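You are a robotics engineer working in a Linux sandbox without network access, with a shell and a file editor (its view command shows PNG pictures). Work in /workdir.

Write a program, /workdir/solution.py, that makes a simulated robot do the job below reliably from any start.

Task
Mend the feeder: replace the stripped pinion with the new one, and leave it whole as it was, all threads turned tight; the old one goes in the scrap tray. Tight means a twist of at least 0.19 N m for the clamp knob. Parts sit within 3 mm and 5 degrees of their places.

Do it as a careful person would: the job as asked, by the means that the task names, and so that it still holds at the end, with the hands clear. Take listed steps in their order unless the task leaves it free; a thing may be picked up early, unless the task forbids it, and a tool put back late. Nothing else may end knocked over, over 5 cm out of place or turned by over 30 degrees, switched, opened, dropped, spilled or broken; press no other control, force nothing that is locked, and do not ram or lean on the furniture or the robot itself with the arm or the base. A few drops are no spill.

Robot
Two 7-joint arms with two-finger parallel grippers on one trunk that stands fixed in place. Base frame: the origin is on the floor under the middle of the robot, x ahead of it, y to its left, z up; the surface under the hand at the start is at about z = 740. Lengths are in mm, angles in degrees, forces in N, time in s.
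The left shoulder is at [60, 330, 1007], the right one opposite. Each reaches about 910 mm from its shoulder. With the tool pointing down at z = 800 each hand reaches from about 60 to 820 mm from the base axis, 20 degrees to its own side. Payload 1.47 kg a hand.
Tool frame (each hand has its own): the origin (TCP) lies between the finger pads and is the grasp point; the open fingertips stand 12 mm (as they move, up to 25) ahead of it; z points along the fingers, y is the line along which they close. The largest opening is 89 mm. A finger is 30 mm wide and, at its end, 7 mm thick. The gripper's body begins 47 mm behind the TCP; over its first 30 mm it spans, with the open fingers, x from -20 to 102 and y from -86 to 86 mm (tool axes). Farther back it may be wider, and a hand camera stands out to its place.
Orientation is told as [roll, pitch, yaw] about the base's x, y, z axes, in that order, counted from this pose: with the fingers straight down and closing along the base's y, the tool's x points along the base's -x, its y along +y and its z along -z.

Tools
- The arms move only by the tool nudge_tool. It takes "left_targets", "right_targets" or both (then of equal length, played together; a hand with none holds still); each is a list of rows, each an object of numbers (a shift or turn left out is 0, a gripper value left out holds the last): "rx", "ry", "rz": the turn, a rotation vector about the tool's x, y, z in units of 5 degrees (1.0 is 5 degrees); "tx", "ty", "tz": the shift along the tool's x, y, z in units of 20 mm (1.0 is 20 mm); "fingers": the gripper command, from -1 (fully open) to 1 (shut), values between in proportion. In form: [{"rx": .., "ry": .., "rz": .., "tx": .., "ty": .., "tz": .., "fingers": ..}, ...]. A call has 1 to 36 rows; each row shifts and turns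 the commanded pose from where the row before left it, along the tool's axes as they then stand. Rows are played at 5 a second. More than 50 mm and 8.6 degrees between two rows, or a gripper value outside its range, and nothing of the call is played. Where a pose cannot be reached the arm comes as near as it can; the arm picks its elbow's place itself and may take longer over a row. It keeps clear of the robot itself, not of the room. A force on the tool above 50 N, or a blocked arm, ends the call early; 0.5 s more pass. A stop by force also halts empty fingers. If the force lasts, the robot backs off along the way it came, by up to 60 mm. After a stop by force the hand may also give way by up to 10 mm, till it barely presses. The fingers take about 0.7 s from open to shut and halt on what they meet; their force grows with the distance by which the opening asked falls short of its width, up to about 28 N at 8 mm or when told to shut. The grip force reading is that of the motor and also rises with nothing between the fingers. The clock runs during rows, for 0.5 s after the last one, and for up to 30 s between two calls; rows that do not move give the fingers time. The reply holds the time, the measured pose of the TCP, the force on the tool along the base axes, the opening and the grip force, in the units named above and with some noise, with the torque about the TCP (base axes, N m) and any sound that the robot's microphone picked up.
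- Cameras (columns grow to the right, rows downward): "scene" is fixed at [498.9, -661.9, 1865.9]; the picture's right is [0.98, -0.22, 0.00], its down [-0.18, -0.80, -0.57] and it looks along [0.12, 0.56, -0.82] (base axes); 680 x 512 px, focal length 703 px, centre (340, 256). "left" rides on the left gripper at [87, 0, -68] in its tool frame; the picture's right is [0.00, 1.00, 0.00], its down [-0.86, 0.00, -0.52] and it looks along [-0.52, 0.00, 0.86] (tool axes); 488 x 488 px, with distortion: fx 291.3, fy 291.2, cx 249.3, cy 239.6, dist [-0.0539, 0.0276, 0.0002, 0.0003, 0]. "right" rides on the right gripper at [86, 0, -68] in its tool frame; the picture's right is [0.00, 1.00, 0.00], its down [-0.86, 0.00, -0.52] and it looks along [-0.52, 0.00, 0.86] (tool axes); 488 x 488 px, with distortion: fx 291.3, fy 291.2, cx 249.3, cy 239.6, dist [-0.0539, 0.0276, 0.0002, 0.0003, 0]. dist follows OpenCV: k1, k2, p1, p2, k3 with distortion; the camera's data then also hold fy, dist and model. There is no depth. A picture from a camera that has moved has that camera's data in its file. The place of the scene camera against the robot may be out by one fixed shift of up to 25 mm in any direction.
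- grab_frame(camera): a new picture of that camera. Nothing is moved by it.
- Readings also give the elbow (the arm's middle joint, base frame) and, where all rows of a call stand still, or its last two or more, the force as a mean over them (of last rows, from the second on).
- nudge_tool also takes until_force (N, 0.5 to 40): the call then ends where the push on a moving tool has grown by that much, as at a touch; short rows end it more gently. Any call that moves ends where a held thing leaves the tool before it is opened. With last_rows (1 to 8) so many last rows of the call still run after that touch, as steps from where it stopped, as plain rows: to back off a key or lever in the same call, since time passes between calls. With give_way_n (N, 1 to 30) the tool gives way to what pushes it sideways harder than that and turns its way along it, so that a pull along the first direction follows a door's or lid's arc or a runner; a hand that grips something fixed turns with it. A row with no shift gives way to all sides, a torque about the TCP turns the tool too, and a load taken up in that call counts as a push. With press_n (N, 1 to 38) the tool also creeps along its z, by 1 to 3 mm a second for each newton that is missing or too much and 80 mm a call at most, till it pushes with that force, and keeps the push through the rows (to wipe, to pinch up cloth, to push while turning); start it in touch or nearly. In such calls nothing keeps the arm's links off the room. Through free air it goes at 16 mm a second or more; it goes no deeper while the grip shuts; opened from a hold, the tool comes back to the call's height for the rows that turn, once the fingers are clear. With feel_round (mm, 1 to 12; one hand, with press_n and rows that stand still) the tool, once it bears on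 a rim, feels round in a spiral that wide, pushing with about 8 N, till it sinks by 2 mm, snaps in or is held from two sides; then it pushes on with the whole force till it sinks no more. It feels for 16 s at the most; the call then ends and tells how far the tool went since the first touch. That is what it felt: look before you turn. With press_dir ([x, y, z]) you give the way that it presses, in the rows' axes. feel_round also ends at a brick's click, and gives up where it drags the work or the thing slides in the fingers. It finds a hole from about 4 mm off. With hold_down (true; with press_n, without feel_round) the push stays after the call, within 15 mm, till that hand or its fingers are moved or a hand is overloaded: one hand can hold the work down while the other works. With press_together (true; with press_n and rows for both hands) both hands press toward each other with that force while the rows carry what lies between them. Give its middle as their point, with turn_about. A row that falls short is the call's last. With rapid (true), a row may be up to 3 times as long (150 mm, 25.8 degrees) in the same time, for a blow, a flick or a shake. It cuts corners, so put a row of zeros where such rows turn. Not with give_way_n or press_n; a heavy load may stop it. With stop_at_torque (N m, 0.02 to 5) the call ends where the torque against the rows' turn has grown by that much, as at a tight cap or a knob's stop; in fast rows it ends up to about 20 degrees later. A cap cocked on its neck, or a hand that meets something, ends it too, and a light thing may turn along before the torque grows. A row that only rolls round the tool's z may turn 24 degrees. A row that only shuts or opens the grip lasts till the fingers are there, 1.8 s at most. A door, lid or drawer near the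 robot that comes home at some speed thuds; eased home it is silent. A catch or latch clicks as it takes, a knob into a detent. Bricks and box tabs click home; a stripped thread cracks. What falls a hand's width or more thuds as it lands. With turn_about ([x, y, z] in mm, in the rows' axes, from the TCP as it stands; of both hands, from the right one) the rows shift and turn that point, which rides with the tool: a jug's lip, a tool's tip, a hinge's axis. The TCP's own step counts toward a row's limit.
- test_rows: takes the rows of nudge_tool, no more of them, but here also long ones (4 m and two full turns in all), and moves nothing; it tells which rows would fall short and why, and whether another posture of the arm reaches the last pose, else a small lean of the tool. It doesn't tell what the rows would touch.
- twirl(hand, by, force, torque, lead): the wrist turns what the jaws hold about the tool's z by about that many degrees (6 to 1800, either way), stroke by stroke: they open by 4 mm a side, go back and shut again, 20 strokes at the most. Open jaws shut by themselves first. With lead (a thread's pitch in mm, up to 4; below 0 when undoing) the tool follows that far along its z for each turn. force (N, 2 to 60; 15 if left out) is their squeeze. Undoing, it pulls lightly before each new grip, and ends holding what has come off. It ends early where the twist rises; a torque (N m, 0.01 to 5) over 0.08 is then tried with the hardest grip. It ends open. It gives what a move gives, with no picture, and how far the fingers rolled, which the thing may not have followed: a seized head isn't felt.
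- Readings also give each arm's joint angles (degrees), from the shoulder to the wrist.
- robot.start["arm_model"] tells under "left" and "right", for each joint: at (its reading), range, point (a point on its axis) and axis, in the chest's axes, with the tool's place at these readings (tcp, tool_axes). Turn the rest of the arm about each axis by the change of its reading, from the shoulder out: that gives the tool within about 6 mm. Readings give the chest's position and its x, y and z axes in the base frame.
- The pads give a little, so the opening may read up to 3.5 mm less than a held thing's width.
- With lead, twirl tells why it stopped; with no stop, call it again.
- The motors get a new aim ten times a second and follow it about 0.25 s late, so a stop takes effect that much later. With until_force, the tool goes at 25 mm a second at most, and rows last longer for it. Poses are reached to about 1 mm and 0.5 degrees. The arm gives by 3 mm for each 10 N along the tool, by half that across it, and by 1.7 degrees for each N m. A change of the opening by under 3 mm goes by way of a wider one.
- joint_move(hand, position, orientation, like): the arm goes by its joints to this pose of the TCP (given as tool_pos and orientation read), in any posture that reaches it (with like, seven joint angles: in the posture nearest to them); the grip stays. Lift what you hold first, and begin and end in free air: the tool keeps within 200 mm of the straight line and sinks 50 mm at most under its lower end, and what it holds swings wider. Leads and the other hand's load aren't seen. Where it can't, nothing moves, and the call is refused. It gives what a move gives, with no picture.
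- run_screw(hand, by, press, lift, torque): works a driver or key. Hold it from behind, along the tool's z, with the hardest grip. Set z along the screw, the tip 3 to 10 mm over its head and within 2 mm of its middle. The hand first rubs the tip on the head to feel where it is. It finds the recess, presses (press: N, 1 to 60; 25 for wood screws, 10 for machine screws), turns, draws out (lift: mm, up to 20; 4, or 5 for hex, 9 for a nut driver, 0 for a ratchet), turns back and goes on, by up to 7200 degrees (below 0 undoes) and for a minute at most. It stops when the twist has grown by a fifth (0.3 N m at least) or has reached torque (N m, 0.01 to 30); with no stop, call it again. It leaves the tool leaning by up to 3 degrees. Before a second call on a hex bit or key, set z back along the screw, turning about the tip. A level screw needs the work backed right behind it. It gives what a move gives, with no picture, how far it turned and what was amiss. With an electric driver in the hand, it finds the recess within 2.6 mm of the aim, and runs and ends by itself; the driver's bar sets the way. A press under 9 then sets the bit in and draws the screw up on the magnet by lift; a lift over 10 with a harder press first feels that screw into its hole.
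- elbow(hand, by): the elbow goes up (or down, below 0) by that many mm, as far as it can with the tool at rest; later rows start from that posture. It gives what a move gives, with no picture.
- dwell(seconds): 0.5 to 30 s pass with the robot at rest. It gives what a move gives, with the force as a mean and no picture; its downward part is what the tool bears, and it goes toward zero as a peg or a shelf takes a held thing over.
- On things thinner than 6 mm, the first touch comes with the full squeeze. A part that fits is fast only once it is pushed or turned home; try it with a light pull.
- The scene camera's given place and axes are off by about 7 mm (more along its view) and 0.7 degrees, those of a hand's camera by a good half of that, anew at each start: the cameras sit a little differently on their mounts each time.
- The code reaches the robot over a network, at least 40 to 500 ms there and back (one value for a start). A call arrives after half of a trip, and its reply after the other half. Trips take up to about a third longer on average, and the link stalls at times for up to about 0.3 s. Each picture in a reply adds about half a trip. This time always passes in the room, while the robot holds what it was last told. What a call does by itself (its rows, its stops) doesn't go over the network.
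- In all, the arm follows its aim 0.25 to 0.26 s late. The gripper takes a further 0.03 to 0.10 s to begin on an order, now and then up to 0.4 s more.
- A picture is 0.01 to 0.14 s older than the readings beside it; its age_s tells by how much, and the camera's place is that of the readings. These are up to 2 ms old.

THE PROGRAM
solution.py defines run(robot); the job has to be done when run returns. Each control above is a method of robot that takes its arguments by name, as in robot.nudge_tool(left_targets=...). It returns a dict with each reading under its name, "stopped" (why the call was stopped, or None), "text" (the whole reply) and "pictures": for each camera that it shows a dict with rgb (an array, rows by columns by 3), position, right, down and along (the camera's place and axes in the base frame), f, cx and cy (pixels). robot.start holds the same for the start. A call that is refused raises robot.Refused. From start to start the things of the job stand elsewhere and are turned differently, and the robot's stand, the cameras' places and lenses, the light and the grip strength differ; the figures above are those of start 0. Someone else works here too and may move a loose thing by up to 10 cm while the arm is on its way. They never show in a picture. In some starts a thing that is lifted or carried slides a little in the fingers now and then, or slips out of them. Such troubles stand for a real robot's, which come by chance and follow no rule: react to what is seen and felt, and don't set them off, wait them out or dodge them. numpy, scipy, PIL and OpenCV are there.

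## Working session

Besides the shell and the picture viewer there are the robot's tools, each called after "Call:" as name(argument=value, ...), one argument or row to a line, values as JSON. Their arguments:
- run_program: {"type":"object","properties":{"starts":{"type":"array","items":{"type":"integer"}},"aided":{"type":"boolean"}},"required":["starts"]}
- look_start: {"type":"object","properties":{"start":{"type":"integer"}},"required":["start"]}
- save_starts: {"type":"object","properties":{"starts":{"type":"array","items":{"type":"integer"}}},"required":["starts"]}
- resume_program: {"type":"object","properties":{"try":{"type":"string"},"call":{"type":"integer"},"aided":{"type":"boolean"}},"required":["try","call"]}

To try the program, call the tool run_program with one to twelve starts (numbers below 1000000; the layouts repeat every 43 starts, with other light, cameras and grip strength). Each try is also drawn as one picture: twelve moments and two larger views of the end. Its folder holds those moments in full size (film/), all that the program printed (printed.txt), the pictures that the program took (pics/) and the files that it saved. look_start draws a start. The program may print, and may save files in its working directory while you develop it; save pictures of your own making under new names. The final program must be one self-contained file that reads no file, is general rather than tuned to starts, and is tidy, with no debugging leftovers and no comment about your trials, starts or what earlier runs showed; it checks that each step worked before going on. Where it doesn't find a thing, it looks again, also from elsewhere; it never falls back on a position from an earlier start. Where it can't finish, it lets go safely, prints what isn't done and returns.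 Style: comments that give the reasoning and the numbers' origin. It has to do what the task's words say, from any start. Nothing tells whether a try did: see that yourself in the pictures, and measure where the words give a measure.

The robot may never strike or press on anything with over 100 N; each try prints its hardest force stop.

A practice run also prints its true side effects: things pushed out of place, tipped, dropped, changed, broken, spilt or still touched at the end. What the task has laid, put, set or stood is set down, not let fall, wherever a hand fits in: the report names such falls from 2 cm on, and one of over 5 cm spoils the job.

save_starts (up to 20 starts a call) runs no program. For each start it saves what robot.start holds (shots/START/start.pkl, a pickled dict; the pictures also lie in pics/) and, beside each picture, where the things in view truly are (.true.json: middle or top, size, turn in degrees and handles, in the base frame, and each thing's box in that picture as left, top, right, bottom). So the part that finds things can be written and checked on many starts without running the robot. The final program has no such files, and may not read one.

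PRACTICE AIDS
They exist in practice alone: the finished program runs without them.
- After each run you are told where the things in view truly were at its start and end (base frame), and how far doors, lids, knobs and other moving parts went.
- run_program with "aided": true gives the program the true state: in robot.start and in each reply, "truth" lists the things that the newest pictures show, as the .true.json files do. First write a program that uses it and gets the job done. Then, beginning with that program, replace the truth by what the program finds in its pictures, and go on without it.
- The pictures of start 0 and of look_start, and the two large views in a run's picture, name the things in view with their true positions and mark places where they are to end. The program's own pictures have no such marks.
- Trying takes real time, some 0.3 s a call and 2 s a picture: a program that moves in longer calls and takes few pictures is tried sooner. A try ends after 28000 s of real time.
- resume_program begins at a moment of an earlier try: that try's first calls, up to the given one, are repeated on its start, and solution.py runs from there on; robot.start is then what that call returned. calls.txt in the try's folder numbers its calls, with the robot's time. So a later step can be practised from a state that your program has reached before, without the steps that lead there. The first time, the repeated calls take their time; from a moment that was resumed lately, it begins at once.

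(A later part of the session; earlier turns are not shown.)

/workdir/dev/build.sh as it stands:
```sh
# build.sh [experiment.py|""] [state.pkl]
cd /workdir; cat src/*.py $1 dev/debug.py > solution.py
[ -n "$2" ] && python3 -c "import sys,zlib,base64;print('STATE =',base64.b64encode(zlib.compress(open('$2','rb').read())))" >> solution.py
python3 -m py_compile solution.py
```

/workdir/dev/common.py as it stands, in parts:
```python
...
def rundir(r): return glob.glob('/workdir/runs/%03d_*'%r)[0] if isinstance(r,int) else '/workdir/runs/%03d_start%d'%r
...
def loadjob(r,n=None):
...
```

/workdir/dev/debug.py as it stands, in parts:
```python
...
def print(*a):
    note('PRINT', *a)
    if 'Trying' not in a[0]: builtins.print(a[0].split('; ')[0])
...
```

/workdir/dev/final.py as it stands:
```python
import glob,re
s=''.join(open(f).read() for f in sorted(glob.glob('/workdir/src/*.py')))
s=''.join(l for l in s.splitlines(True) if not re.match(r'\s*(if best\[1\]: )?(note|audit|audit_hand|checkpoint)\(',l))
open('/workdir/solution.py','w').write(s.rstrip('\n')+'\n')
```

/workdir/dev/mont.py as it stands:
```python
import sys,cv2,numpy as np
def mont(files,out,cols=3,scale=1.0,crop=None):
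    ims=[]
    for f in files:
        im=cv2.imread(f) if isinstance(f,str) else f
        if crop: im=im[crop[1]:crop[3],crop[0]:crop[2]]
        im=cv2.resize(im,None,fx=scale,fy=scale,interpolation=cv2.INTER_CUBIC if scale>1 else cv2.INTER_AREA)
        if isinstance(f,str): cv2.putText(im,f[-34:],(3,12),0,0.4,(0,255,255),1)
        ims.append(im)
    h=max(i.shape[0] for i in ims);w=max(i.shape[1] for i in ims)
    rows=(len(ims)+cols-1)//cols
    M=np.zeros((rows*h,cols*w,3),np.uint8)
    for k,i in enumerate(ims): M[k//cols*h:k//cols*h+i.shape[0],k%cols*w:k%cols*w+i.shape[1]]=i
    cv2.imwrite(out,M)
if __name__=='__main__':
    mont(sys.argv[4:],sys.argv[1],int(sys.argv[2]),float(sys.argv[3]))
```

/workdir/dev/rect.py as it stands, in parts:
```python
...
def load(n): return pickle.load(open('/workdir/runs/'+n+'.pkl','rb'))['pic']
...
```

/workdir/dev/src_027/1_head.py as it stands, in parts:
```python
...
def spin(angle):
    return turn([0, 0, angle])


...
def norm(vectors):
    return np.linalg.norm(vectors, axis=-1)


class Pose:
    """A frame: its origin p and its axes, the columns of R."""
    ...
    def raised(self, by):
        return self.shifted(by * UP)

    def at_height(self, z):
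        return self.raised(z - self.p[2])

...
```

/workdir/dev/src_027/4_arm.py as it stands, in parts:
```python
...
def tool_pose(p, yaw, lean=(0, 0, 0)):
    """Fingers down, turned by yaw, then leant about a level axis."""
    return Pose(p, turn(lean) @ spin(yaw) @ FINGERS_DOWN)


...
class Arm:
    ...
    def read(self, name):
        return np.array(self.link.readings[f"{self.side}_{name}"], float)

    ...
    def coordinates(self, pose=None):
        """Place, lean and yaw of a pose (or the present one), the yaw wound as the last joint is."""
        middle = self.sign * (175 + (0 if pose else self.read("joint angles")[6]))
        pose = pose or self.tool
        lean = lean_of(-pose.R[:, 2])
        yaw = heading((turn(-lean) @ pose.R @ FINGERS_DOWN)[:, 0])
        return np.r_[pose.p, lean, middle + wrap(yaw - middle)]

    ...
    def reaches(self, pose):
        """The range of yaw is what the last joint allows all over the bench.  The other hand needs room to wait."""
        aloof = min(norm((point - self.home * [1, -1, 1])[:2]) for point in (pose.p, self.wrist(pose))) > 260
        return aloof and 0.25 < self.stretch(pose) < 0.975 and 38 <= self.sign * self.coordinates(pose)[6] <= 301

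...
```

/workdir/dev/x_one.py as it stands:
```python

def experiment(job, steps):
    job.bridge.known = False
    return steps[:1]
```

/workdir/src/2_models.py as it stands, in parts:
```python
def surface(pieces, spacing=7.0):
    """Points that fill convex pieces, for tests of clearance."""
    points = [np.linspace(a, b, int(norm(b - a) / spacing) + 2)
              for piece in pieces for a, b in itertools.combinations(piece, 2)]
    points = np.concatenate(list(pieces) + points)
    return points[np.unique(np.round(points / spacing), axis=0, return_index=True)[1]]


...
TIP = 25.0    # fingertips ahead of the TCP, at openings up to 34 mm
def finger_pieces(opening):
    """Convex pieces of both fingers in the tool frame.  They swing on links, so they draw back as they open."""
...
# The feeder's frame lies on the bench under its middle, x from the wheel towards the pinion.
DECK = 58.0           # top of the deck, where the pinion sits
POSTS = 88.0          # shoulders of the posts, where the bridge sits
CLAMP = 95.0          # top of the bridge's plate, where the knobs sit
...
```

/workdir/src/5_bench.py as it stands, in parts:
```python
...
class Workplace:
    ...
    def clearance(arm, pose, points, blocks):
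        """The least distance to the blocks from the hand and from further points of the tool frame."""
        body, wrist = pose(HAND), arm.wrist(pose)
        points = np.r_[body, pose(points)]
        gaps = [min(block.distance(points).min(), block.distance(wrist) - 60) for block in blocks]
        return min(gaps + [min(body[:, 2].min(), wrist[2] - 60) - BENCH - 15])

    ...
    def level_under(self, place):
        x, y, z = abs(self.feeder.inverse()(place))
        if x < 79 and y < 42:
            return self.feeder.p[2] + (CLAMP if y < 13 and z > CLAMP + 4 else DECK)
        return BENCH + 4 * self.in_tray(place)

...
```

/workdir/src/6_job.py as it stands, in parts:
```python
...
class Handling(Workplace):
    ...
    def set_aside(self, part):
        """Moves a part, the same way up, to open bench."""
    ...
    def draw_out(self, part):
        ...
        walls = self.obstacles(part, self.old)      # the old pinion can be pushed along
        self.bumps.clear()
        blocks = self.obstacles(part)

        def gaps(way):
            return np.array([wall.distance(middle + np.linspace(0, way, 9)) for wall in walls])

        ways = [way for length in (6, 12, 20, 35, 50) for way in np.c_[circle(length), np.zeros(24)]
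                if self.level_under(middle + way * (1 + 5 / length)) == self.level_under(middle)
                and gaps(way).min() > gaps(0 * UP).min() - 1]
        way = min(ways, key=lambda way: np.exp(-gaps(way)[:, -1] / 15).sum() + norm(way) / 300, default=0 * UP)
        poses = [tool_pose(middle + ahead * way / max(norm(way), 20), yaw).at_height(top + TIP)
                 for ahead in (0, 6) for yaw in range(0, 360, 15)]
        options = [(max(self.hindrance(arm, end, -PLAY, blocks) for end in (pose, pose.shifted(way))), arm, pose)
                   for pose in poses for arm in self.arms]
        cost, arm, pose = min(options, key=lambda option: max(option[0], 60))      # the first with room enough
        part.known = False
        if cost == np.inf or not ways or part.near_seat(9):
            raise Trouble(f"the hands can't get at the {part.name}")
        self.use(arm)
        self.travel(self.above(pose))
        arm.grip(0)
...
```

Call:
run_program(
  starts=[69,70,71,72,73,74,75,76,77,78,79,80],
  aided=true,
)

```text
start 69: the program ran to its end; ended at 1736 s after 600 calls; force stops 0; side effects: none; picture: runs/031_start69/film.png
truly, at the start (base frame, mm): new pinion middle [716.0, -120.0, 753.0], turned -21.0 degrees; gear bridge middle [655.0, 0.0, 836.0], turned -90.0 degrees; clamp knob middle [655.0, 66.0, 843.0], turned -90.0 degrees; clamp knob middle [655.0, -66.0, 843.0], turned -90.0 degrees; stripped pinion middle [655.0, 30.0, 811.0], turned -90.0 degrees; scrap tray top [552.0, -172.0, 744.0], turned -121.0 degrees; yellow relay middle [605.0, 395.0, 753.0], turned -84.0 degrees; scrap tray middle [552.0, -172.0, 755.0], turned -121.0 degrees; pad packet middle [725.0, 260.0, 751.0], turned -100.0 degrees
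truly, at the end (base frame, mm): new pinion middle [655.0, 30.0, 811.0], turned 90.0 degrees; gear bridge middle [654.0, 0.0, 836.0], turned -90.0 degrees; clamp knob middle [655.0, 66.0, 843.0], turned -111.0 degrees; clamp knob middle [655.0, -66.0, 843.0], turned -36.0 degrees; stripped pinion middle [552.0, -172.0, 757.0], turned -90.0 degrees; scrap tray top [552.0, -172.0, 744.0], turned -121.0 degrees; yellow relay middle [605.0, 395.0, 753.0], turned -84.0 degrees; terminal block middle [605.0, 455.0, 751.0], turned -94.0 degrees; terminal block middle [605.0, 510.0, 751.0], turned -85.0 degrees; scrap tray middle [552.0, -172.0, 755.0], turned -121.0 degrees
The feeder is mended.

start 70: the program ran to its end; ended at 643 s after 242 calls; force stops 0; side effects: none; picture: runs/031_start70/film.png
truly, at the start (base frame, mm): new pinion middle [757.0, 92.0, 753.0], turned -178.0 degrees; gear bridge middle [655.0, 50.0, 836.0], turned -90.0 degrees; clamp knob middle [655.0, 116.0, 843.0], turned -90.0 degrees; clamp knob middle [655.0, -16.0, 843.0], turned -90.0 degrees; stripped pinion middle [655.0, 80.0, 811.0], turned -90.0 degrees; scrap tray top [524.0, -107.0, 744.0], turned -90.0 degrees; scrap tray middle [524.0, -107.0, 755.0], turned -90.0 degrees
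truly, at the end (base frame, mm): new pinion middle [757.0, 92.0, 753.0], turned -178.0 degrees; gear bridge middle [655.0, 50.0, 836.0], turned -90.0 degrees; clamp knob middle [655.0, 116.0, 843.0], turned -90.0 degrees; stripped pinion middle [655.0, 80.0, 811.0], turned -90.0 degrees; yellow relay middle [605.0, 445.0, 753.0], turned -84.0 degrees; terminal block middle [605.0, 505.0, 751.0], turned -94.0 degrees; terminal block middle [605.0, 560.0, 751.0], turned -85.0 degrees
Stopped because the clamp knob was not found. Not done: taking the first knob off

start 71: the program ran to its end; ended at 1314 s after 353 calls; force stops 0; side effects: none; picture: runs/031_start71/film.png
truly, at the start (base frame, mm): new pinion middle [601.0, 164.0, 753.0], turned 35.0 degrees; gear bridge middle [655.0, 50.0, 836.0], turned -90.0 degrees; clamp knob middle [655.0, 116.0, 843.0], turned -90.0 degrees; clamp knob middle [655.0, -16.0, 843.0], turned -90.0 degrees; stripped pinion middle [655.0, 80.0, 811.0], turned -90.0 degrees; scrap tray top [654.0, -187.0, 744.0], turned -94.0 degrees; yellow relay middle [605.0, 445.0, 753.0], turned -84.0 degrees; scrap tray middle [654.0, -187.0, 755.0], turned -94.0 degrees; pad packet middle [725.0, 310.0, 751.0], turned -101.0 degrees
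truly, at the end (base frame, mm): new pinion middle [615.0, 91.0, 759.0], turned -55.0 degrees; gear bridge middle [537.0, 107.0, 753.0], turned -90.0 degrees; clamp knob middle [564.0, 20.0, 748.0], turned -64.0 degrees; clamp knob middle [525.0, -276.0, 753.0], turned 99.0 degrees; stripped pinion middle [653.0, -184.0, 757.0], turned -85.0 degrees; scrap tray top [654.0, -187.0, 744.0], turned -94.0 degrees; yellow relay middle [605.0, 445.0, 753.0], turned -84.0 degrees; terminal block middle [605.0, 505.0, 751.0], turned -94.0 degrees; terminal block middle [605.0, 560.0, 751.0], turned -85.0 degrees
Stopped because the hands can't get at the new pinion. Not done: fitting the new pinion

start 72: the program ran to its end; ended at 1795 s after 631 calls; force stops 0; side effects: none; picture: runs/031_start72/film.png
truly, at the start (base frame, mm): new pinion middle [680.0, 57.0, 753.0], turned -5.0 degrees; gear bridge middle [605.0, 0.0, 836.0], turned -90.0 degrees; clamp knob middle [605.0, 66.0, 843.0], turned -90.0 degrees; clamp knob middle [605.0, -66.0, 843.0], turned -90.0 degrees; stripped pinion middle [605.0, 30.0, 811.0], turned -90.0 degrees; scrap tray top [561.0, -204.0, 744.0], turned -123.0 degrees; scrap tray middle [561.0, -204.0, 755.0], turned -123.0 degrees; yellow relay middle [555.0, 395.0, 753.0], turned -84.0 degrees; pad packet middle [675.0, 260.0, 751.0], turned -100.0 degrees; terminal block middle [555.0, 455.0, 751.0], turned -94.0 degrees; terminal block middle [555.0, 510.0, 751.0], turned -85.0 degrees
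truly, at the end (base frame, mm): new pinion middle [605.0, 30.0, 811.0], turned -30.0 degrees; gear bridge middle [606.0, 0.0, 836.0], turned -90.0 degrees; clamp knob middle [605.0, 66.0, 843.0], turned -15.0 degrees; clamp knob middle [605.0, -66.0, 843.0], turned -43.0 degrees; stripped pinion middle [562.0, -205.0, 757.0], turned -90.0 degrees; scrap tray top [561.0, -204.0, 744.0], turned -123.0 degrees; scrap tray middle [561.0, -204.0, 755.0], turned -123.0 degrees; clip packet middle [635.0, -460.0, 751.0], turned -1.0 degrees
The feeder is mended.

start 73: the program ran to its end; ended at 1903 s after 630 calls; force stops 0; side effects: none; picture: runs/031_start73/film.png
truly, at the start (base frame, mm): new pinion middle [679.0, 107.0, 753.0], turned -145.0 degrees; gear bridge middle [605.0, 100.0, 836.0], turned -90.0 degrees; clamp knob middle [605.0, 166.0, 843.0], turned -90.0 degrees; clamp knob middle [605.0, 34.0, 843.0], turned -90.0 degrees; stripped pinion middle [605.0, 130.0, 811.0], turned -90.0 degrees; scrap tray top [469.0, -34.0, 744.0], turned -99.0 degrees; scrap tray middle [469.0, -34.0, 755.0], turned -99.0 degrees
truly, at the end (base frame, mm): new pinion middle [605.0, 130.0, 811.0], turned -150.0 degrees; gear bridge middle [605.0, 100.0, 836.0], turned -90.0 degrees; clamp knob middle [605.0, 166.0, 843.0], turned 14.0 degrees; clamp knob middle [605.0, 34.0, 843.0], turned 8.0 degrees; stripped pinion middle [460.0, -34.0, 756.0], turned -178.0 degrees; scrap tray top [469.0, -34.0, 744.0], turned -99.0 degrees; yellow relay middle [555.0, 495.0, 753.0], turned -84.0 degrees; terminal block middle [555.0, 555.0, 751.0], turned -94.0 degrees; terminal block middle [555.0, 610.0, 751.0], turned -85.0 degrees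; clip packet middle [635.0, -360.0, 751.0], turned -1.0 degrees
The feeder is mended.

start 74: the program ran to its end; ended at 1357 s after 409 calls; force stops 0; side effects: none; picture: runs/031_start74/film.png
truly, at the start (base frame, mm): new pinion middle [502.0, 113.0, 753.0], turned 20.0 degrees; gear bridge middle [655.0, 50.0, 836.0], turned -90.0 degrees; clamp knob middle [655.0, 116.0, 843.0], turned -90.0 degrees; clamp knob middle [655.0, -16.0, 843.0], turned -90.0 degrees; stripped pinion middle [655.0, 80.0, 811.0], turned -90.0 degrees; scrap tray top [591.0, -150.0, 744.0], turned -108.0 degrees; scrap tray middle [591.0, -150.0, 755.0], turned -108.0 degrees; yellow relay middle [605.0, 445.0, 753.0], turned -84.0 degrees
truly, at the end (base frame, mm): new pinion middle [655.0, 80.0, 811.0], turned 30.0 degrees; gear bridge middle [656.0, 50.0, 836.0], turned -90.0 degrees; clamp knob middle [655.0, 116.0, 843.0], turned -124.0 degrees; clamp knob middle [655.0, -16.0, 843.0], turned -162.0 degrees; stripped pinion middle [592.0, -149.0, 757.0], turned -90.0 degrees; scrap tray top [591.0, -150.0, 744.0], turned -108.0 degrees; yellow relay middle [605.0, 445.0, 753.0], turned -84.0 degrees; terminal block middle [605.0, 505.0, 751.0], turned -94.0 degrees; terminal block middle [605.0, 560.0, 751.0], turned -85.0 degrees
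The feeder is mended.

start 75: the program ran to its end; ended at 1680 s after 553 calls; force stops 0; side effects: none; picture: runs/031_start75/film.png
truly, at the start (base frame, mm): new pinion middle [666.0, 167.0, 753.0], turned 124.0 degrees; gear bridge middle [605.0, 0.0, 836.0], turned -90.0 degrees; clamp knob middle [605.0, 66.0, 843.0], turned -90.0 degrees; clamp knob middle [605.0, -66.0, 843.0], turned -90.0 degrees; stripped pinion middle [605.0, 30.0, 811.0], turned -90.0 degrees; scrap tray top [513.0, -198.0, 744.0], turned -106.0 degrees; scrap tray middle [513.0, -198.0, 755.0], turned -106.0 degrees; yellow relay middle [555.0, 395.0, 753.0], turned -84.0 degrees; pad packet middle [675.0, 260.0, 751.0], turned -101.0 degrees; terminal block middle [555.0, 455.0, 751.0], turned -94.0 degrees
truly, at the end (base frame, mm): new pinion middle [605.0, 30.0, 811.0], turned 150.0 degrees; gear bridge middle [606.0, -1.0, 836.0], turned -90.0 degrees; clamp knob middle [605.0, 66.0, 843.0], turned -27.0 degrees; clamp knob middle [605.0, -66.0, 843.0], turned -12.0 degrees; stripped pinion middle [516.0, -198.0, 757.0], turned -89.0 degrees; scrap tray top [513.0, -198.0, 744.0], turned -106.0 degrees; yellow relay middle [555.0, 395.0, 753.0], turned -84.0 degrees; terminal block middle [555.0, 455.0, 751.0], turned -94.0 degrees; terminal block middle [555.0, 510.0, 751.0], turned -85.0 degrees; scrap tray middle [513.0, -198.0, 755.0], turned -106.0 degrees; clip packet middle [635.0, -460.0, 751.0], turned -1.0 degrees
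The feeder is mended.

start 76: the program ran to its end; ended at 1817 s after 456 calls; force stops 0; side effects: none; picture: runs/031_start76/film.png
truly, at the start (base frame, mm): new pinion middle [469.0, 55.0, 753.0], turned -18.0 degrees; gear bridge middle [655.0, -50.0, 836.0], turned -90.0 degrees; clamp knob middle [655.0, 16.0, 843.0], turned -90.0 degrees; clamp knob middle [655.0, -116.0, 843.0], turned -90.0 degrees; stripped pinion middle [655.0, -20.0, 811.0], turned -90.0 degrees; scrap tray top [695.0, -252.0, 744.0], turned -64.0 degrees
truly, at the end (base frame, mm): new pinion middle [655.0, -19.0, 811.0], turned 30.0 degrees; gear bridge middle [656.0, -49.0, 836.0], turned -90.0 degrees; clamp knob middle [655.0, 16.0, 843.0], turned -125.0 degrees; clamp knob middle [655.0, -116.0, 843.0], turned 78.0 degrees; stripped pinion middle [695.0, -251.0, 757.0], turned -90.0 degrees; scrap tray top [695.0, -252.0, 744.0], turned -64.0 degrees; terminal block middle [605.0, 405.0, 751.0], turned -94.0 degrees; yellow relay middle [605.0, 345.0, 753.0], turned -84.0 degrees; terminal block middle [605.0, 460.0, 751.0], turned -85.0 degrees
The feeder is mended.

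start 77: the program ran to its end; ended at 1413 s after 487 calls; force stops 0; side effects: none; picture: runs/031_start77/film.png
truly, at the start (base frame, mm): new pinion middle [699.0, -127.0, 753.0], turned 103.0 degrees; gear bridge middle [655.0, 0.0, 836.0], turned -90.0 degrees; clamp knob middle [655.0, 66.0, 843.0], turned -90.0 degrees; clamp knob middle [655.0, -66.0, 843.0], turned -90.0 degrees; stripped pinion middle [655.0, 30.0, 811.0], turned -90.0 degrees; scrap tray top [520.0, -174.0, 744.0], turned -114.0 degrees; scrap tray middle [520.0, -174.0, 755.0], turned -114.0 degrees
truly, at the end (base frame, mm): new pinion middle [655.0, 30.0, 811.0], turned 90.0 degrees; gear bridge middle [656.0, 0.0, 836.0], turned -90.0 degrees; clamp knob middle [655.0, 66.0, 843.0], turned -123.0 degrees; clamp knob middle [655.0, -66.0, 843.0], turned -19.0 degrees; stripped pinion middle [521.0, -173.0, 756.0], turned 4.0 degrees; scrap tray top [521.0, -174.0, 744.0], turned -114.0 degrees; yellow relay middle [605.0, 395.0, 753.0], turned -84.0 degrees; terminal block middle [605.0, 455.0, 751.0], turned -94.0 degrees; scrap tray middle [521.0, -174.0, 755.0], turned -114.0 degrees; terminal block middle [605.0, 510.0, 751.0], turned -85.0 degrees
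The feeder is mended.

start 78: the program ran to its end; ended at 2017 s after 660 calls; force stops 0; side effects: none; picture: runs/031_start78/film.png
truly, at the start (base frame, mm): new pinion middle [534.0, 112.0, 753.0], turned -20.0 degrees; gear bridge middle [655.0, 50.0, 836.0], turned -90.0 degrees; clamp knob middle [655.0, 116.0, 843.0], turned -90.0 degrees; clamp knob middle [655.0, -16.0, 843.0], turned -90.0 degrees; stripped pinion middle [655.0, 80.0, 811.0], turned -90.0 degrees; scrap tray top [595.0, -125.0, 744.0], turned -69.0 degrees; scrap tray middle [595.0, -125.0, 755.0], turned -69.0 degrees; yellow relay middle [605.0, 445.0, 753.0], turned -84.0 degrees; pad packet middle [725.0, 310.0, 751.0], turned -101.0 degrees
truly, at the end (base frame, mm): new pinion middle [655.0, 80.0, 811.0], turned -30.0 degrees; gear bridge middle [656.0, 50.0, 836.0], turned -90.0 degrees; clamp knob middle [655.0, 116.0, 843.0], turned -163.0 degrees; clamp knob middle [655.0, -16.0, 843.0], turned 159.0 degrees; stripped pinion middle [594.0, -125.0, 757.0], turned -90.0 degrees; scrap tray top [595.0, -126.0, 744.0], turned -69.0 degrees; yellow relay middle [605.0, 445.0, 753.0], turned -84.0 degrees; terminal block middle [605.0, 505.0, 751.0], turned -94.0 degrees; terminal block middle [605.0, 560.0, 751.0], turned -85.0 degrees
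The feeder is mended.

start 79: the program ran to its end; ended at 675 s after 251 calls; force stops 0; side effects: none; picture: runs/031_start79/film.png
truly, at the start (base frame, mm): new pinion middle [756.0, 12.0, 753.0], turned -14.0 degrees; gear bridge middle [605.0, 100.0, 836.0], turned -90.0 degrees; clamp knob middle [605.0, 166.0, 843.0], turned -90.0 degrees; clamp knob middle [605.0, 34.0, 843.0], turned -90.0 degrees; stripped pinion middle [605.0, 130.0, 811.0], turned -90.0 degrees; scrap tray top [652.0, -102.0, 744.0], turned -75.0 degrees; scrap tray middle [652.0, -102.0, 755.0], turned -75.0 degrees; clip packet middle [635.0, -360.0, 751.0], turned -1.0 degrees; yellow relay middle [555.0, 495.0, 753.0], turned -84.0 degrees
truly, at the end (base frame, mm): new pinion middle [756.0, 12.0, 753.0], turned -14.0 degrees; gear bridge middle [605.0, 100.0, 836.0], turned -90.0 degrees; clamp knob middle [605.0, 166.0, 843.0], turned -90.0 degrees; stripped pinion middle [605.0, 130.0, 811.0], turned -90.0 degrees; scrap tray top [652.0, -102.0, 744.0], turned -75.0 degrees; yellow relay middle [555.0, 495.0, 753.0], turned -84.0 degrees; clip packet middle [635.0, -360.0, 751.0], turned -1.0 degrees
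Stopped because the clamp knob was not found. Not done: taking the first knob off

start 80: the program ran to its end; ended at 1463 s after 447 calls; force stops 0; side effects: none; picture: runs/031_start80/film.png
truly, at the start (base frame, mm): new pinion middle [588.0, 168.0, 753.0], turned 121.0 degrees; gear bridge middle [605.0, 0.0, 836.0], turned -90.0 degrees; clamp knob middle [605.0, 66.0, 843.0], turned -90.0 degrees; clamp knob middle [605.0, -66.0, 843.0], turned -90.0 degrees; stripped pinion middle [605.0, 30.0, 811.0], turned -90.0 degrees; scrap tray top [644.0, -243.0, 744.0], turned -112.0 degrees; pad packet middle [675.0, 260.0, 751.0], turned -100.0 degrees; yellow relay middle [555.0, 395.0, 753.0], turned -84.0 degrees; terminal block middle [555.0, 455.0, 751.0], turned -94.0 degrees; leaflet middle [825.0, 108.0, 873.0], turned -89.0 degrees
truly, at the end (base frame, mm): new pinion middle [605.0, 30.0, 811.0], turned 90.0 degrees; gear bridge middle [606.0, 0.0, 836.0], turned -90.0 degrees; clamp knob middle [605.0, 66.0, 843.0], turned -120.0 degrees; clamp knob middle [605.0, -66.0, 843.0], turned -178.0 degrees; stripped pinion middle [645.0, -243.0, 757.0], turned -89.0 degrees; scrap tray top [644.0, -243.0, 744.0], turned -112.0 degrees; yellow relay middle [555.0, 395.0, 753.0], turned -84.0 degrees; terminal block middle [555.0, 455.0, 751.0], turned -94.0 degrees; terminal block middle [555.0, 510.0, 751.0], turned -85.0 degrees; clip packet middle [635.0, -460.0, 751.0], turned -1.0 degrees
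The feeder is mended.
```

```bash
cd /workdir && cat runs/031_*/log.txt | grep -c INJECT; for s in 70 79 71; do echo == $s; grep -v "recognise\|calibrate\|card\|spot" runs/031_start$s/log.txt | tail -n 9 | cut -c1-190; done; cd dev; cat > t18.py <<'E'
from common import *
for s in (70,79):
    r=(31,s); seen={}
    for f in sorted(glob.glob(rundir(r)+'/v*.pkl'))[16:]:
        for t in pickle.load(open(f,'rb'))['truth']:
            if 'knob' in t['name'] and t['centre'][2]!=843: seen.setdefault((tuple(t['centre']),t['tilt']),[]).append(int(f[-7:-4]))
    print(s,seen)
E
python3 t18.py; cd ..; cat runs/031_*/log.txt | grep "PRINT Try" | sed 's/.*again: //' | sort | uniq -c | sort -rn
```

```text
61
== 70
[64 270s] twirl -850 None -850.0 [654.7 -15.8 875. ]
[67 316s] twirl -850 it has come off its thread and is still held -600.0 [655.3 -15.4 877.3]
[69 318s] INJECT drop clamp knob row 2
[71 321s]    dropped near [620.4  -7.  880.5]
[71 321s] PRINT Trying again: a part slipped out of the fingers (injected).
[154 475s] PRINT Trying again: the clamp knob was not found.
[239 636s] PRINT Trying again: the clamp knob was not found.
[239 636s] PRINT Stopped because the clamp knob was not found. Not done: taking the first knob off; taking the second knob off; taking the bridge off; putting the old pinion in the tray; fit
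[242 643s] real time 511 cpu 27 pics 68
== 79
[63 265s] twirl -850 None -850.0 [605.2  33.3 874.5]
[66 302s] twirl -850 it has come off its thread and is still held -480.0 [605.2  34.3 876.7]
[68 304s] INJECT drop clamp knob row 2
[70 306s]    dropped near [552.2  39.3 876.2]
[70 306s] PRINT Trying again: a part slipped out of the fingers (injected).
[184 541s] PRINT Trying again: the clamp knob was not found.
[248 665s] PRINT Trying again: the clamp knob was not found.
[248 665s] PRINT Stopped because the clamp knob was not found. Not done: taking the first knob off; taking the second knob off; taking the bridge off; putting the old pinion in the tray; fit
[251 675s] real time 619 cpu 30 pics 72
== 71
[326 1205s] PRINT Trying again: the hands can't get at the new pinion.
[338 1251s] bore 3.56
[338 1251s]    found new pinion true ([615.0, 91.0, 759.0], -55.0, 0) err [0.3 0.4 0.3] yaw -0.1 tilt 0.4
[338 1251s] PRINT Trying again: the hands can't get at the new pinion.
[350 1290s] bore 4.08
[350 1290s]    found new pinion true ([615.0, 91.0, 759.0], -55.0, 0) err [0.6 0.3 0.2] yaw -0.1 tilt 0.5
[350 1290s] PRINT Trying again: the hands can't get at the new pinion.
[350 1290s] PRINT Stopped because the hands can't get at the new pinion. Not done: fitting the new pinion; putting the bridge back; tightening the first knob; tightening the second knob; a l
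[353 1314s] real time 943 cpu 149 pics 74
70 {((39.0, 189.0, 59.0), 90): [17, 18, 19, 20, 21, 22, 23, 24, 25, 26, 27, 28, 29, 30, 31, 32, 33, 34, 35, 36, 37, 38, 39, 40, 41, 42, 43, 44, 45, 46, 47, 48, 49, 50, 51, 52, 53, 54, 55, 56, 57, 58, 59, 60, 61, 62, 63, 64, 65, 66, 67]}
79 {((216.0, -69.0, 54.0), 0): [17, 18, 19, 20, 21, 22, 23, 24, 25, 26, 27, 28, 29, 30, 31, 32, 33, 34, 35, 36, 37, 38, 39, 40, 41, 42, 43, 44, 45, 46, 47, 48, 49, 50, 51, 52, 53, 54, 55, 56, 57, 58, 59, 60, 61, 62, 63, 64, 65, 66, 67, 68, 69, 70, 71]}
     60 a part slipped out of the fingers (injected).
      9 the hands can't get at the new pinion.
      6 the clamp knob is no longer where it was.
      4 the clamp knob was not found.
      3 a part slipped out of the fingers.
      2 the new pinion is no longer where it was.
      2 the fingers met something on their way down to the gear bridge.
      1 the grip on the new pinion reads 26.5 mm, not 33.
      1 the grip on the new pinion reads 0.0 mm, not 19.
      1 the grip on the gear bridge reads 0.0 mm, not 16.
      1 the grip on the clamp knob reads 16.1 mm, not 26.
      1 the fingers met something on their way down to the clamp knob.
      1 the clamp knob did not come off (it turns too hard, or the strokes slip, at about 0.35 N m).
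```

```bash
cd /workdir && f=$(grep -l "did not come off" runs/031_*/log.txt); echo $f; grep -v recognise $f | grep -B9 -A8 "did not come off" | cut -c1-170; python3 - <<'E'
def sub(f,a,b):
    s=open(f).read(); assert s.count(a)==1,(f,a,s.count(a)); open(f,'w').write(s.replace(a,b))
sub('src/6_job.py','''        poses = [tool_pose(middle + ahead * way / max(norm(way), 20), yaw).at_height(top + TIP)
                 for ahead in (0, 6) for yaw in range(0, 360, 15)]
''','''        # The shut fingertips cover 30 by 14 mm, so they need not be over its middle.
        poses = [tool_pose(middle + ahead, yaw).at_height(top + TIP)
                 for ahead in np.outer((0, 6, 12, 19), way / max(norm(way), 20))
                 for yaw in range(0, 360, 15) if abs(ahead @ spin(yaw)[:, 1]) < 7]
''')
E
ls runs/031_start71/state*; bash dev/build.sh dev/x_one.py $(ls -v runs/031_start71/state* | tail -1)
```

```text
runs/031_start76/log.txt
[72 326s]    dropped near [ 642.5 -115.9  887.1]
[72 326s] PRINT Trying again: a part slipped out of the fingers (injected).
[92 371s]    found clamp knob true ([655.0, -116.0, 849.0], 42.0, 0) err [0.2 0.3 0.1] yaw 0.0 tilt 1.1
[103 424s] twirl -850 it turns too hard, or the strokes slip, at about 0.36 N m -134.0 [ 655.1 -115.5  871. ]
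[104 460s] twirl -850 it turns too hard, or the strokes slip, at about 0.40 N m -144.0 [ 655.2 -115.2  871.4]
[107 530s] twirl -850 None -691.0 [ 655.2 -115.8  873.8]
[110 577s] twirl -850 it turns too hard, or the strokes slip, at about 0.31 N m -184.0 [ 654.9 -116.3  871. ]
[111 614s] twirl -850 it turns too hard, or the strokes slip, at about 0.38 N m -179.0 [ 655.3 -115.8  871.9]
[112 651s] twirl -850 it turns too hard, or the strokes slip, at about 0.35 N m -174.0 [ 654.9 -115.9  872.2]
[112 651s] PRINT Trying again: the clamp knob did not come off (it turns too hard, or the strokes slip, at about 0.35 N m).
[130 691s]    found clamp knob true ([655.0, -116.0, 849.0], 40.0, 0) err [-0.   0.2  0. ] yaw 14.0 tilt 2.0
[138 751s] twirl -850 it turns too hard, or the strokes slip, at about 0.37 N m -168.0 [ 655.4 -115.6  872. ]
[140 789s] twirl -850 it has come off its thread and is still held -230.0 [ 655.3 -115.5  876.5]
[145 795s]    in hand v027 clamp knob open 26.0 share 1.0 moved [-0.85 -0.   -0.74] [-0.  0. -0.] | prior true ([551.0, -110.0, 795.0], 83.0, 0) err [-0.  -0.1 -1.6] yaw 
[147 801s] set down clamp knob -1.5
[152 806s] confirm clamp knob v028 1.0 [-0.01 -0.16  0.  ]
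[152 806s]    confirmed clamp knob true ([549.0, -110.0, 748.0], 83.0, 0) err [0.6 0.6 0. ] yaw -13.4 tilt 0.0
[152 806s] STEP taking the second knob off
runs/031_start71/state0.pkl
runs/031_start71/state114.pkl
runs/031_start71/state146.pkl
runs/031_start71/state169.pkl
runs/031_start71/state218.pkl
runs/031_start71/state55.pkl
```

Call:
resume_program(
  try="031_start71",
  call=350,
  aided=true,
)

```text
start 71: the program ran to its end; ended at 1694 s after 117 calls; force stops 0; side effects: none; picture: runs/032_start71/film.png
truly, at the start (base frame, mm): new pinion middle [601.0, 164.0, 753.0], turned 35.0 degrees; gear bridge middle [655.0, 50.0, 836.0], turned -90.0 degrees; clamp knob middle [655.0, 116.0, 843.0], turned -90.0 degrees; clamp knob middle [655.0, -16.0, 843.0], turned -90.0 degrees; stripped pinion middle [655.0, 80.0, 811.0], turned -90.0 degrees; scrap tray top [654.0, -187.0, 744.0], turned -94.0 degrees; yellow relay middle [605.0, 445.0, 753.0], turned -84.0 degrees; scrap tray middle [654.0, -187.0, 755.0], turned -94.0 degrees; pad packet middle [725.0, 310.0, 751.0], turned -101.0 degrees
truly, at the end (base frame, mm): new pinion middle [615.0, 91.0, 759.0], turned -55.0 degrees; gear bridge middle [537.0, 107.0, 753.0], turned -90.0 degrees; clamp knob middle [564.0, 20.0, 748.0], turned -64.0 degrees; clamp knob middle [525.0, -276.0, 753.0], turned 99.0 degrees; stripped pinion middle [653.0, -184.0, 757.0], turned -85.0 degrees; scrap tray top [654.0, -187.0, 744.0], turned -94.0 degrees; yellow relay middle [605.0, 445.0, 753.0], turned -84.0 degrees; terminal block middle [605.0, 505.0, 751.0], turned -94.0 degrees; terminal block middle [605.0, 560.0, 751.0], turned -85.0 degrees
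Stopped because the hands can't get at the new pinion. Not done: fitting the new pinion.
```

```bash
cd /workdir && grep -v "recognise" runs/032_start71/log.txt | cut -c1-150 | head -30
```

```text
[0 0s] STEP fitting the new pinion
[0 0s] plan new pinion 137 left [600.72 164.38 780.     0.    -0.     0.    65.9 ] [655.07  80.08 838.15   0.    -0.     0.    59.86]
[5 1307s] confirm new pinion v000 0.0 [0. 0. 0.]
[5 1307s]    confirmed new pinion true ([615.0, 91.0, 759.0], -55.0, 0) err [-14.3  73.4  -6. ] yaw -29.1 tilt 0.0
[5 1307s] PRINT Trying again: the new pinion is no longer where it was.
[18 1339s] bore 3.29
[18 1339s]    found new pinion true ([615.0, 91.0, 759.0], -55.0, 0) err [0.2 0.3 0.5] yaw -0.4 tilt 0.6
[18 1339s] PRINT Trying again: the hands can't get at the new pinion.
[30 1384s] bore 1.98
[30 1384s]    found new pinion true ([615.0, 91.0, 759.0], -55.0, 0) err [0.4 0.4 0.5] yaw -0.8 tilt 1.3
[30 1384s] PRINT Trying again: the hands can't get at the new pinion.
[42 1424s] bore 3.18
[42 1424s]    found new pinion true ([615.0, 91.0, 759.0], -55.0, 0) err [0.5 0.1 0.3] yaw -0.4 tilt 0.2
[42 1424s] PRINT Trying again: the hands can't get at the new pinion.
[54 1468s] bore 3.74
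[54 1468s]    found new pinion true ([615.0, 91.0, 759.0], -55.0, 0) err [0.3 0.4 0.8] yaw -0.1 tilt 0.6
[54 1468s] PRINT Trying again: the hands can't get at the new pinion.
[66 1507s] bore 2.96
[66 1507s]    found new pinion true ([615.0, 91.0, 759.0], -55.0, 0) err [0.6 0.3 0.3] yaw -0.3 tilt 1.0
[66 1507s] PRINT Trying again: the hands can't get at the new pinion.
[78 1552s] bore 3.41
[78 1552s]    found new pinion true ([615.0, 91.0, 759.0], -55.0, 0) err [0.6 0.4 0.1] yaw -0.0 tilt 0.8
[78 1552s] PRINT Trying again: the hands can't get at the new pinion.
[90 1590s] bore 2.36
[90 1590s]    found new pinion true ([615.0, 91.0, 759.0], -55.0, 0) err [0.4 0.3 0.4] yaw 0.1 tilt 0.9
[90 1590s] PRINT Trying again: the hands can't get at the new pinion.
[102 1634s] bore 3.9
[102 1634s]    found new pinion true ([615.0, 91.0, 759.0], -55.0, 0) err [ 0.7  0.4 -0. ] yaw -0.3 tilt 1.0
[102 1634s] PRINT Trying again: the hands can't get at the new pinion.
[114 1672s] bore 3.36
```

```bash
cd /workdir && python3 - <<'E'
def sub(f,a,b):
    s=open(f).read(); assert s.count(a)==1,(f,a,s.count(a)); open(f,'w').write(s.replace(a,b))
sub('src/5_bench.py','''            return self.feeder.p[2] + (CLAMP if y < 13 and z > CLAMP + 4 else DECK)
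''','''            return self.feeder.p[2] + (FLOOR if z < DECK else CLAMP if y < 13 and z > CLAMP + 4 else DECK)
''')
sub('src/2_models.py','''DECK = 58.0 ''','''FLOOR = 6.0           # inside the housing, whose long sides are open
DECK = 58.0 ''')
sub('src/6_job.py','''if self.level_under(middle + way * (1 + 5 / length)) == self.level_under(middle)
''','''if self.level_under(middle + way * (1 + 5 / length)) > self.level_under(middle) - 10
''')
E
cd dev; cat > t19.py <<'E'
from common import *
job=loadjob((31,71)); p=job.new; p.pose=Pose([615.3,91.3,746.3],spin(35)); p.known=True
def use(arm): raise SystemExit('would draw out with '+arm.side)
job.use=use
try: job.set_aside(p)
except Trouble as t:
    tb=t.__traceback__
    while tb.tb_next: tb=tb.tb_next
    L=tb.tb_frame.f_locals; print(t,L['way'],len(L['ways']))
    f=surface(finger_pieces(0))
    for pose in L['poses'][-8:]: print(pose.p,round(job.arms[0].coordinates(pose)[6]),job.arms[0].reaches(pose),[round(job.clearance(job.arms[0],pose.raised(u),f,L['blocks']),1) for u in (0,20,45)])
E
python3 t19.py
```

```text
the hands can't get at the new pinion [-30.31  17.5    0.  ] 65
[604.91  97.3  797.3 ] 330 False [np.float64(-10.9), np.float64(-5.8), np.float64(19.2)]
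[604.91  97.3  797.3 ] 345 False [np.float64(-9.4), np.float64(-5.8), np.float64(19.2)]
[598.85 100.8  797.3 ] 135 True [np.float64(-6.7), np.float64(-1.3), np.float64(19.2)]
[598.85 100.8  797.3 ] 150 True [np.float64(-6.1), np.float64(-2.2), np.float64(19.2)]
[598.85 100.8  797.3 ] 165 True [np.float64(-4.0), np.float64(-2.0), np.float64(19.2)]
[598.85 100.8  797.3 ] 315 False [np.float64(-6.7), np.float64(-1.3), np.float64(19.2)]
[598.85 100.8  797.3 ] 330 False [np.float64(-6.1), np.float64(-2.2), np.float64(19.2)]
[598.85 100.8  797.3 ] 345 False [np.float64(-4.0), np.float64(-2.0), np.float64(19.2)]
```

```bash
cd /workdir && python3 - <<'E'
def sub(f,a,b):
    s=open(f).read(); assert s.count(a)==1,(f,a,s.count(a)); open(f,'w').write(s.replace(a,b))
sub('src/6_job.py','''        poses = [tool_pose(middle + ahead, yaw).at_height(top + TIP)
                 for ahead in np.outer((0, 6, 12, 19), way / max(norm(way), 20))
                 for yaw in range(0, 360, 15) if abs(ahead @ spin(yaw)[:, 1]) < 7]
''','''        offsets = [(0, 0)] + [(s * x, s * y) for x, y in ((6, 0), (0, 6), (12, 0), (19, 0)) for s in (-1, 1)]
        poses = [tool_pose(middle, yaw).at_height(top + TIP) @ Pose([x, y, 0])
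                 for x, y in offsets for yaw in range(0, 360, 15)]
''')
E
cd dev; time python3 t19.py; cd ..; bash dev/build.sh dev/x_one.py runs/031_start71/state218.pkl
```

```text
would draw out with left

real	0m18.329s
user	0m18.183s
sys	0m0.130s
```

Call:
resume_program(
  try="031_start71",
  call=350,
  aided=true,
)

```text
start 71: the program ran to its end; ended at 1743 s after 146 calls; force stops 0; side effects: none; picture: runs/033_start71/film.png
truly, at the start (base frame, mm): new pinion middle [601.0, 164.0, 753.0], turned 35.0 degrees; gear bridge middle [655.0, 50.0, 836.0], turned -90.0 degrees; clamp knob middle [655.0, 116.0, 843.0], turned -90.0 degrees; clamp knob middle [655.0, -16.0, 843.0], turned -90.0 degrees; stripped pinion middle [655.0, 80.0, 811.0], turned -90.0 degrees; scrap tray top [654.0, -187.0, 744.0], turned -94.0 degrees; yellow relay middle [605.0, 445.0, 753.0], turned -84.0 degrees; scrap tray middle [654.0, -187.0, 755.0], turned -94.0 degrees; pad packet middle [725.0, 310.0, 751.0], turned -101.0 degrees
truly, at the end (base frame, mm): new pinion middle [655.0, 80.0, 811.0], turned -30.0 degrees; gear bridge middle [520.0, 109.0, 753.0], turned -90.0 degrees; clamp knob middle [564.0, 20.0, 748.0], turned -64.0 degrees; clamp knob middle [525.0, -276.0, 753.0], turned 99.0 degrees; stripped pinion middle [653.0, -184.0, 757.0], turned -85.0 degrees; scrap tray top [654.0, -187.0, 744.0], turned -94.0 degrees; pad packet middle [725.0, 310.0, 751.0], turned -101.0 degrees; scrap tray middle [654.0, -187.0, 755.0], turned -94.0 degrees; leaflet middle [939.0, -23.0, 873.0], turned -83.0 degrees; yellow relay middle [605.0, 445.0, 753.0], turned -84.0 degrees; fan cover middle [740.0, 495.0, 752.0], turned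 -88.0 degrees; terminal block middle [605.0, 505.0, 751.0], turned -94.0 degrees
The feeder is mended.
```

```bash
cd /workdir && grep "found\|PRINT\|plan" runs/033_start71/log.txt | cut -c1-130 | head -12
```

```text
[0 0s] plan new pinion 137 left [600.72 164.38 780.     0.    -0.     0.    65.9 ] [655.07  80.08 838.15   0.    -0.     0.    59.
[5 1307s] PRINT Trying again: the new pinion is no longer where it was.
[18 1339s]    found new pinion true ([615.0, 91.0, 759.0], -55.0, 0) err [0.4 0.2 0.1] yaw -0.1 tilt 0.0
[42 1432s]    found new pinion true ([608.0, 94.0, 758.0], -60.0, 32) err [-0.1 -0.1 -0. ] yaw -23.8 tilt 30.5
[60 1510s]    found new pinion true ([604.0, 94.0, 757.0], -58.0, 20) err [ 0.3 -0.9  0.2] yaw 1.8 tilt 19.2
[78 1586s]    found new pinion true ([602.0, 96.0, 756.0], -56.0, 17) err [ 0.3 -0.7  0.7] yaw -28.1 tilt 17.2
[78 1586s] plan new pinion 427 right [ 592.23   95.78  769.01   -0.43   -9.99    0.   -182.46] [ 449.92   95.43  769.22   -0.43   
[82 1603s] PRINT Trying again: the new pinion is no longer where it was.
[98 1646s]    found new pinion true ([602.0, 96.0, 756.0], -56.0, 17) err [ 0.3 -0.2  1. ] yaw -28.2 tilt 17.4
[98 1646s] plan new pinion 236 left [596.38  95.85 769.32  -0.     0.     0.   179.17] [544.1  -49.91 769.28  -0.     0.     0.   
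[125 1704s]    found new pinion true ([538.0, -50.0, 753.0], -59.0, 0) err [ 0.4 -0.2  0. ] yaw -0.2 tilt 0.0
[125 1704s] plan new pinion 82 left [538.44 -50.18 780.     0.    -0.     0.    90.83] [655.07  80.08 838.15   0.    -0.     0.   
```

```bash
cd /workdir && python3 - <<'E'
import glob,re
n=0
for f in sorted(glob.glob('runs/0[123]*/log.txt')):
    L=open(f).read().split('\n')
    if not any('finding the feeder' in l for l in L): continue
    n+=1; step=''
    for i,l in enumerate(L):
        if 'STEP' in l: step=l.split('STEP')[1]
        if 'slipped out of the fingers.' in l and 'Trying' in l:
            nxt=[re.search(r'true \((.*?)\) err',x) for x in L[i:] if ' found ' in x and 'true' in x][:1]
            print(f[5:-8],step,'->',nxt and nxt[0] and nxt[0][1],'OK' if any('mended' in x for x in L) else 'FAIL')
print(n)
E
```

```text
014_start7  taking the bridge off -> [440.0, 50.0, 748.0], -90.0, 0 OK
015_start0  putting the bridge back -> [474.0, 259.0, 748.0], -90.0, 0 OK
015_start5  tightening the second knob -> [519.0, -156.0, 757.0], 131.0, 90 FAIL
018_start16  putting the bridge back -> [475.0, -102.0, 748.0], -84.0, 0 OK
018_start16  tightening the first knob -> [463.0, 129.0, 753.0], 36.0, 90 OK
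019_start33  putting the bridge back -> [509.0, -150.0, 748.0], -88.0, 0 OK
021_start23  putting the bridge back -> [467.0, 0.0, 748.0], -88.0, 0 OK
026_start59  putting the bridge back -> [526.0, 31.0, 759.0], 110.0, 8 OK
026_start61  putting the old pinion in the tray -> [655.0, 30.0, 811.0], -90.0, 0 FAIL
031_start69  fitting the new pinion -> [400.0, -198.0, 752.0], -41.0, 107 OK
031_start73  putting the bridge back -> [481.0, 184.0, 748.0], -98.0, 0 OK
031_start75  fitting the new pinion -> [652.0, 140.0, 753.0], 131.0, 0 OK
96
```

```bash
cd /workdir && python3 dev/final.py && python3 -m py_compile solution.py && awk 'length>120' solution.py; wc solution.py; grep -n "note(\|audit\|checkpoint\|truth\|open(" solution.py; cp solution.py dev/solution_034.py
```

```text
 1618  9894 79401 solution.py
```

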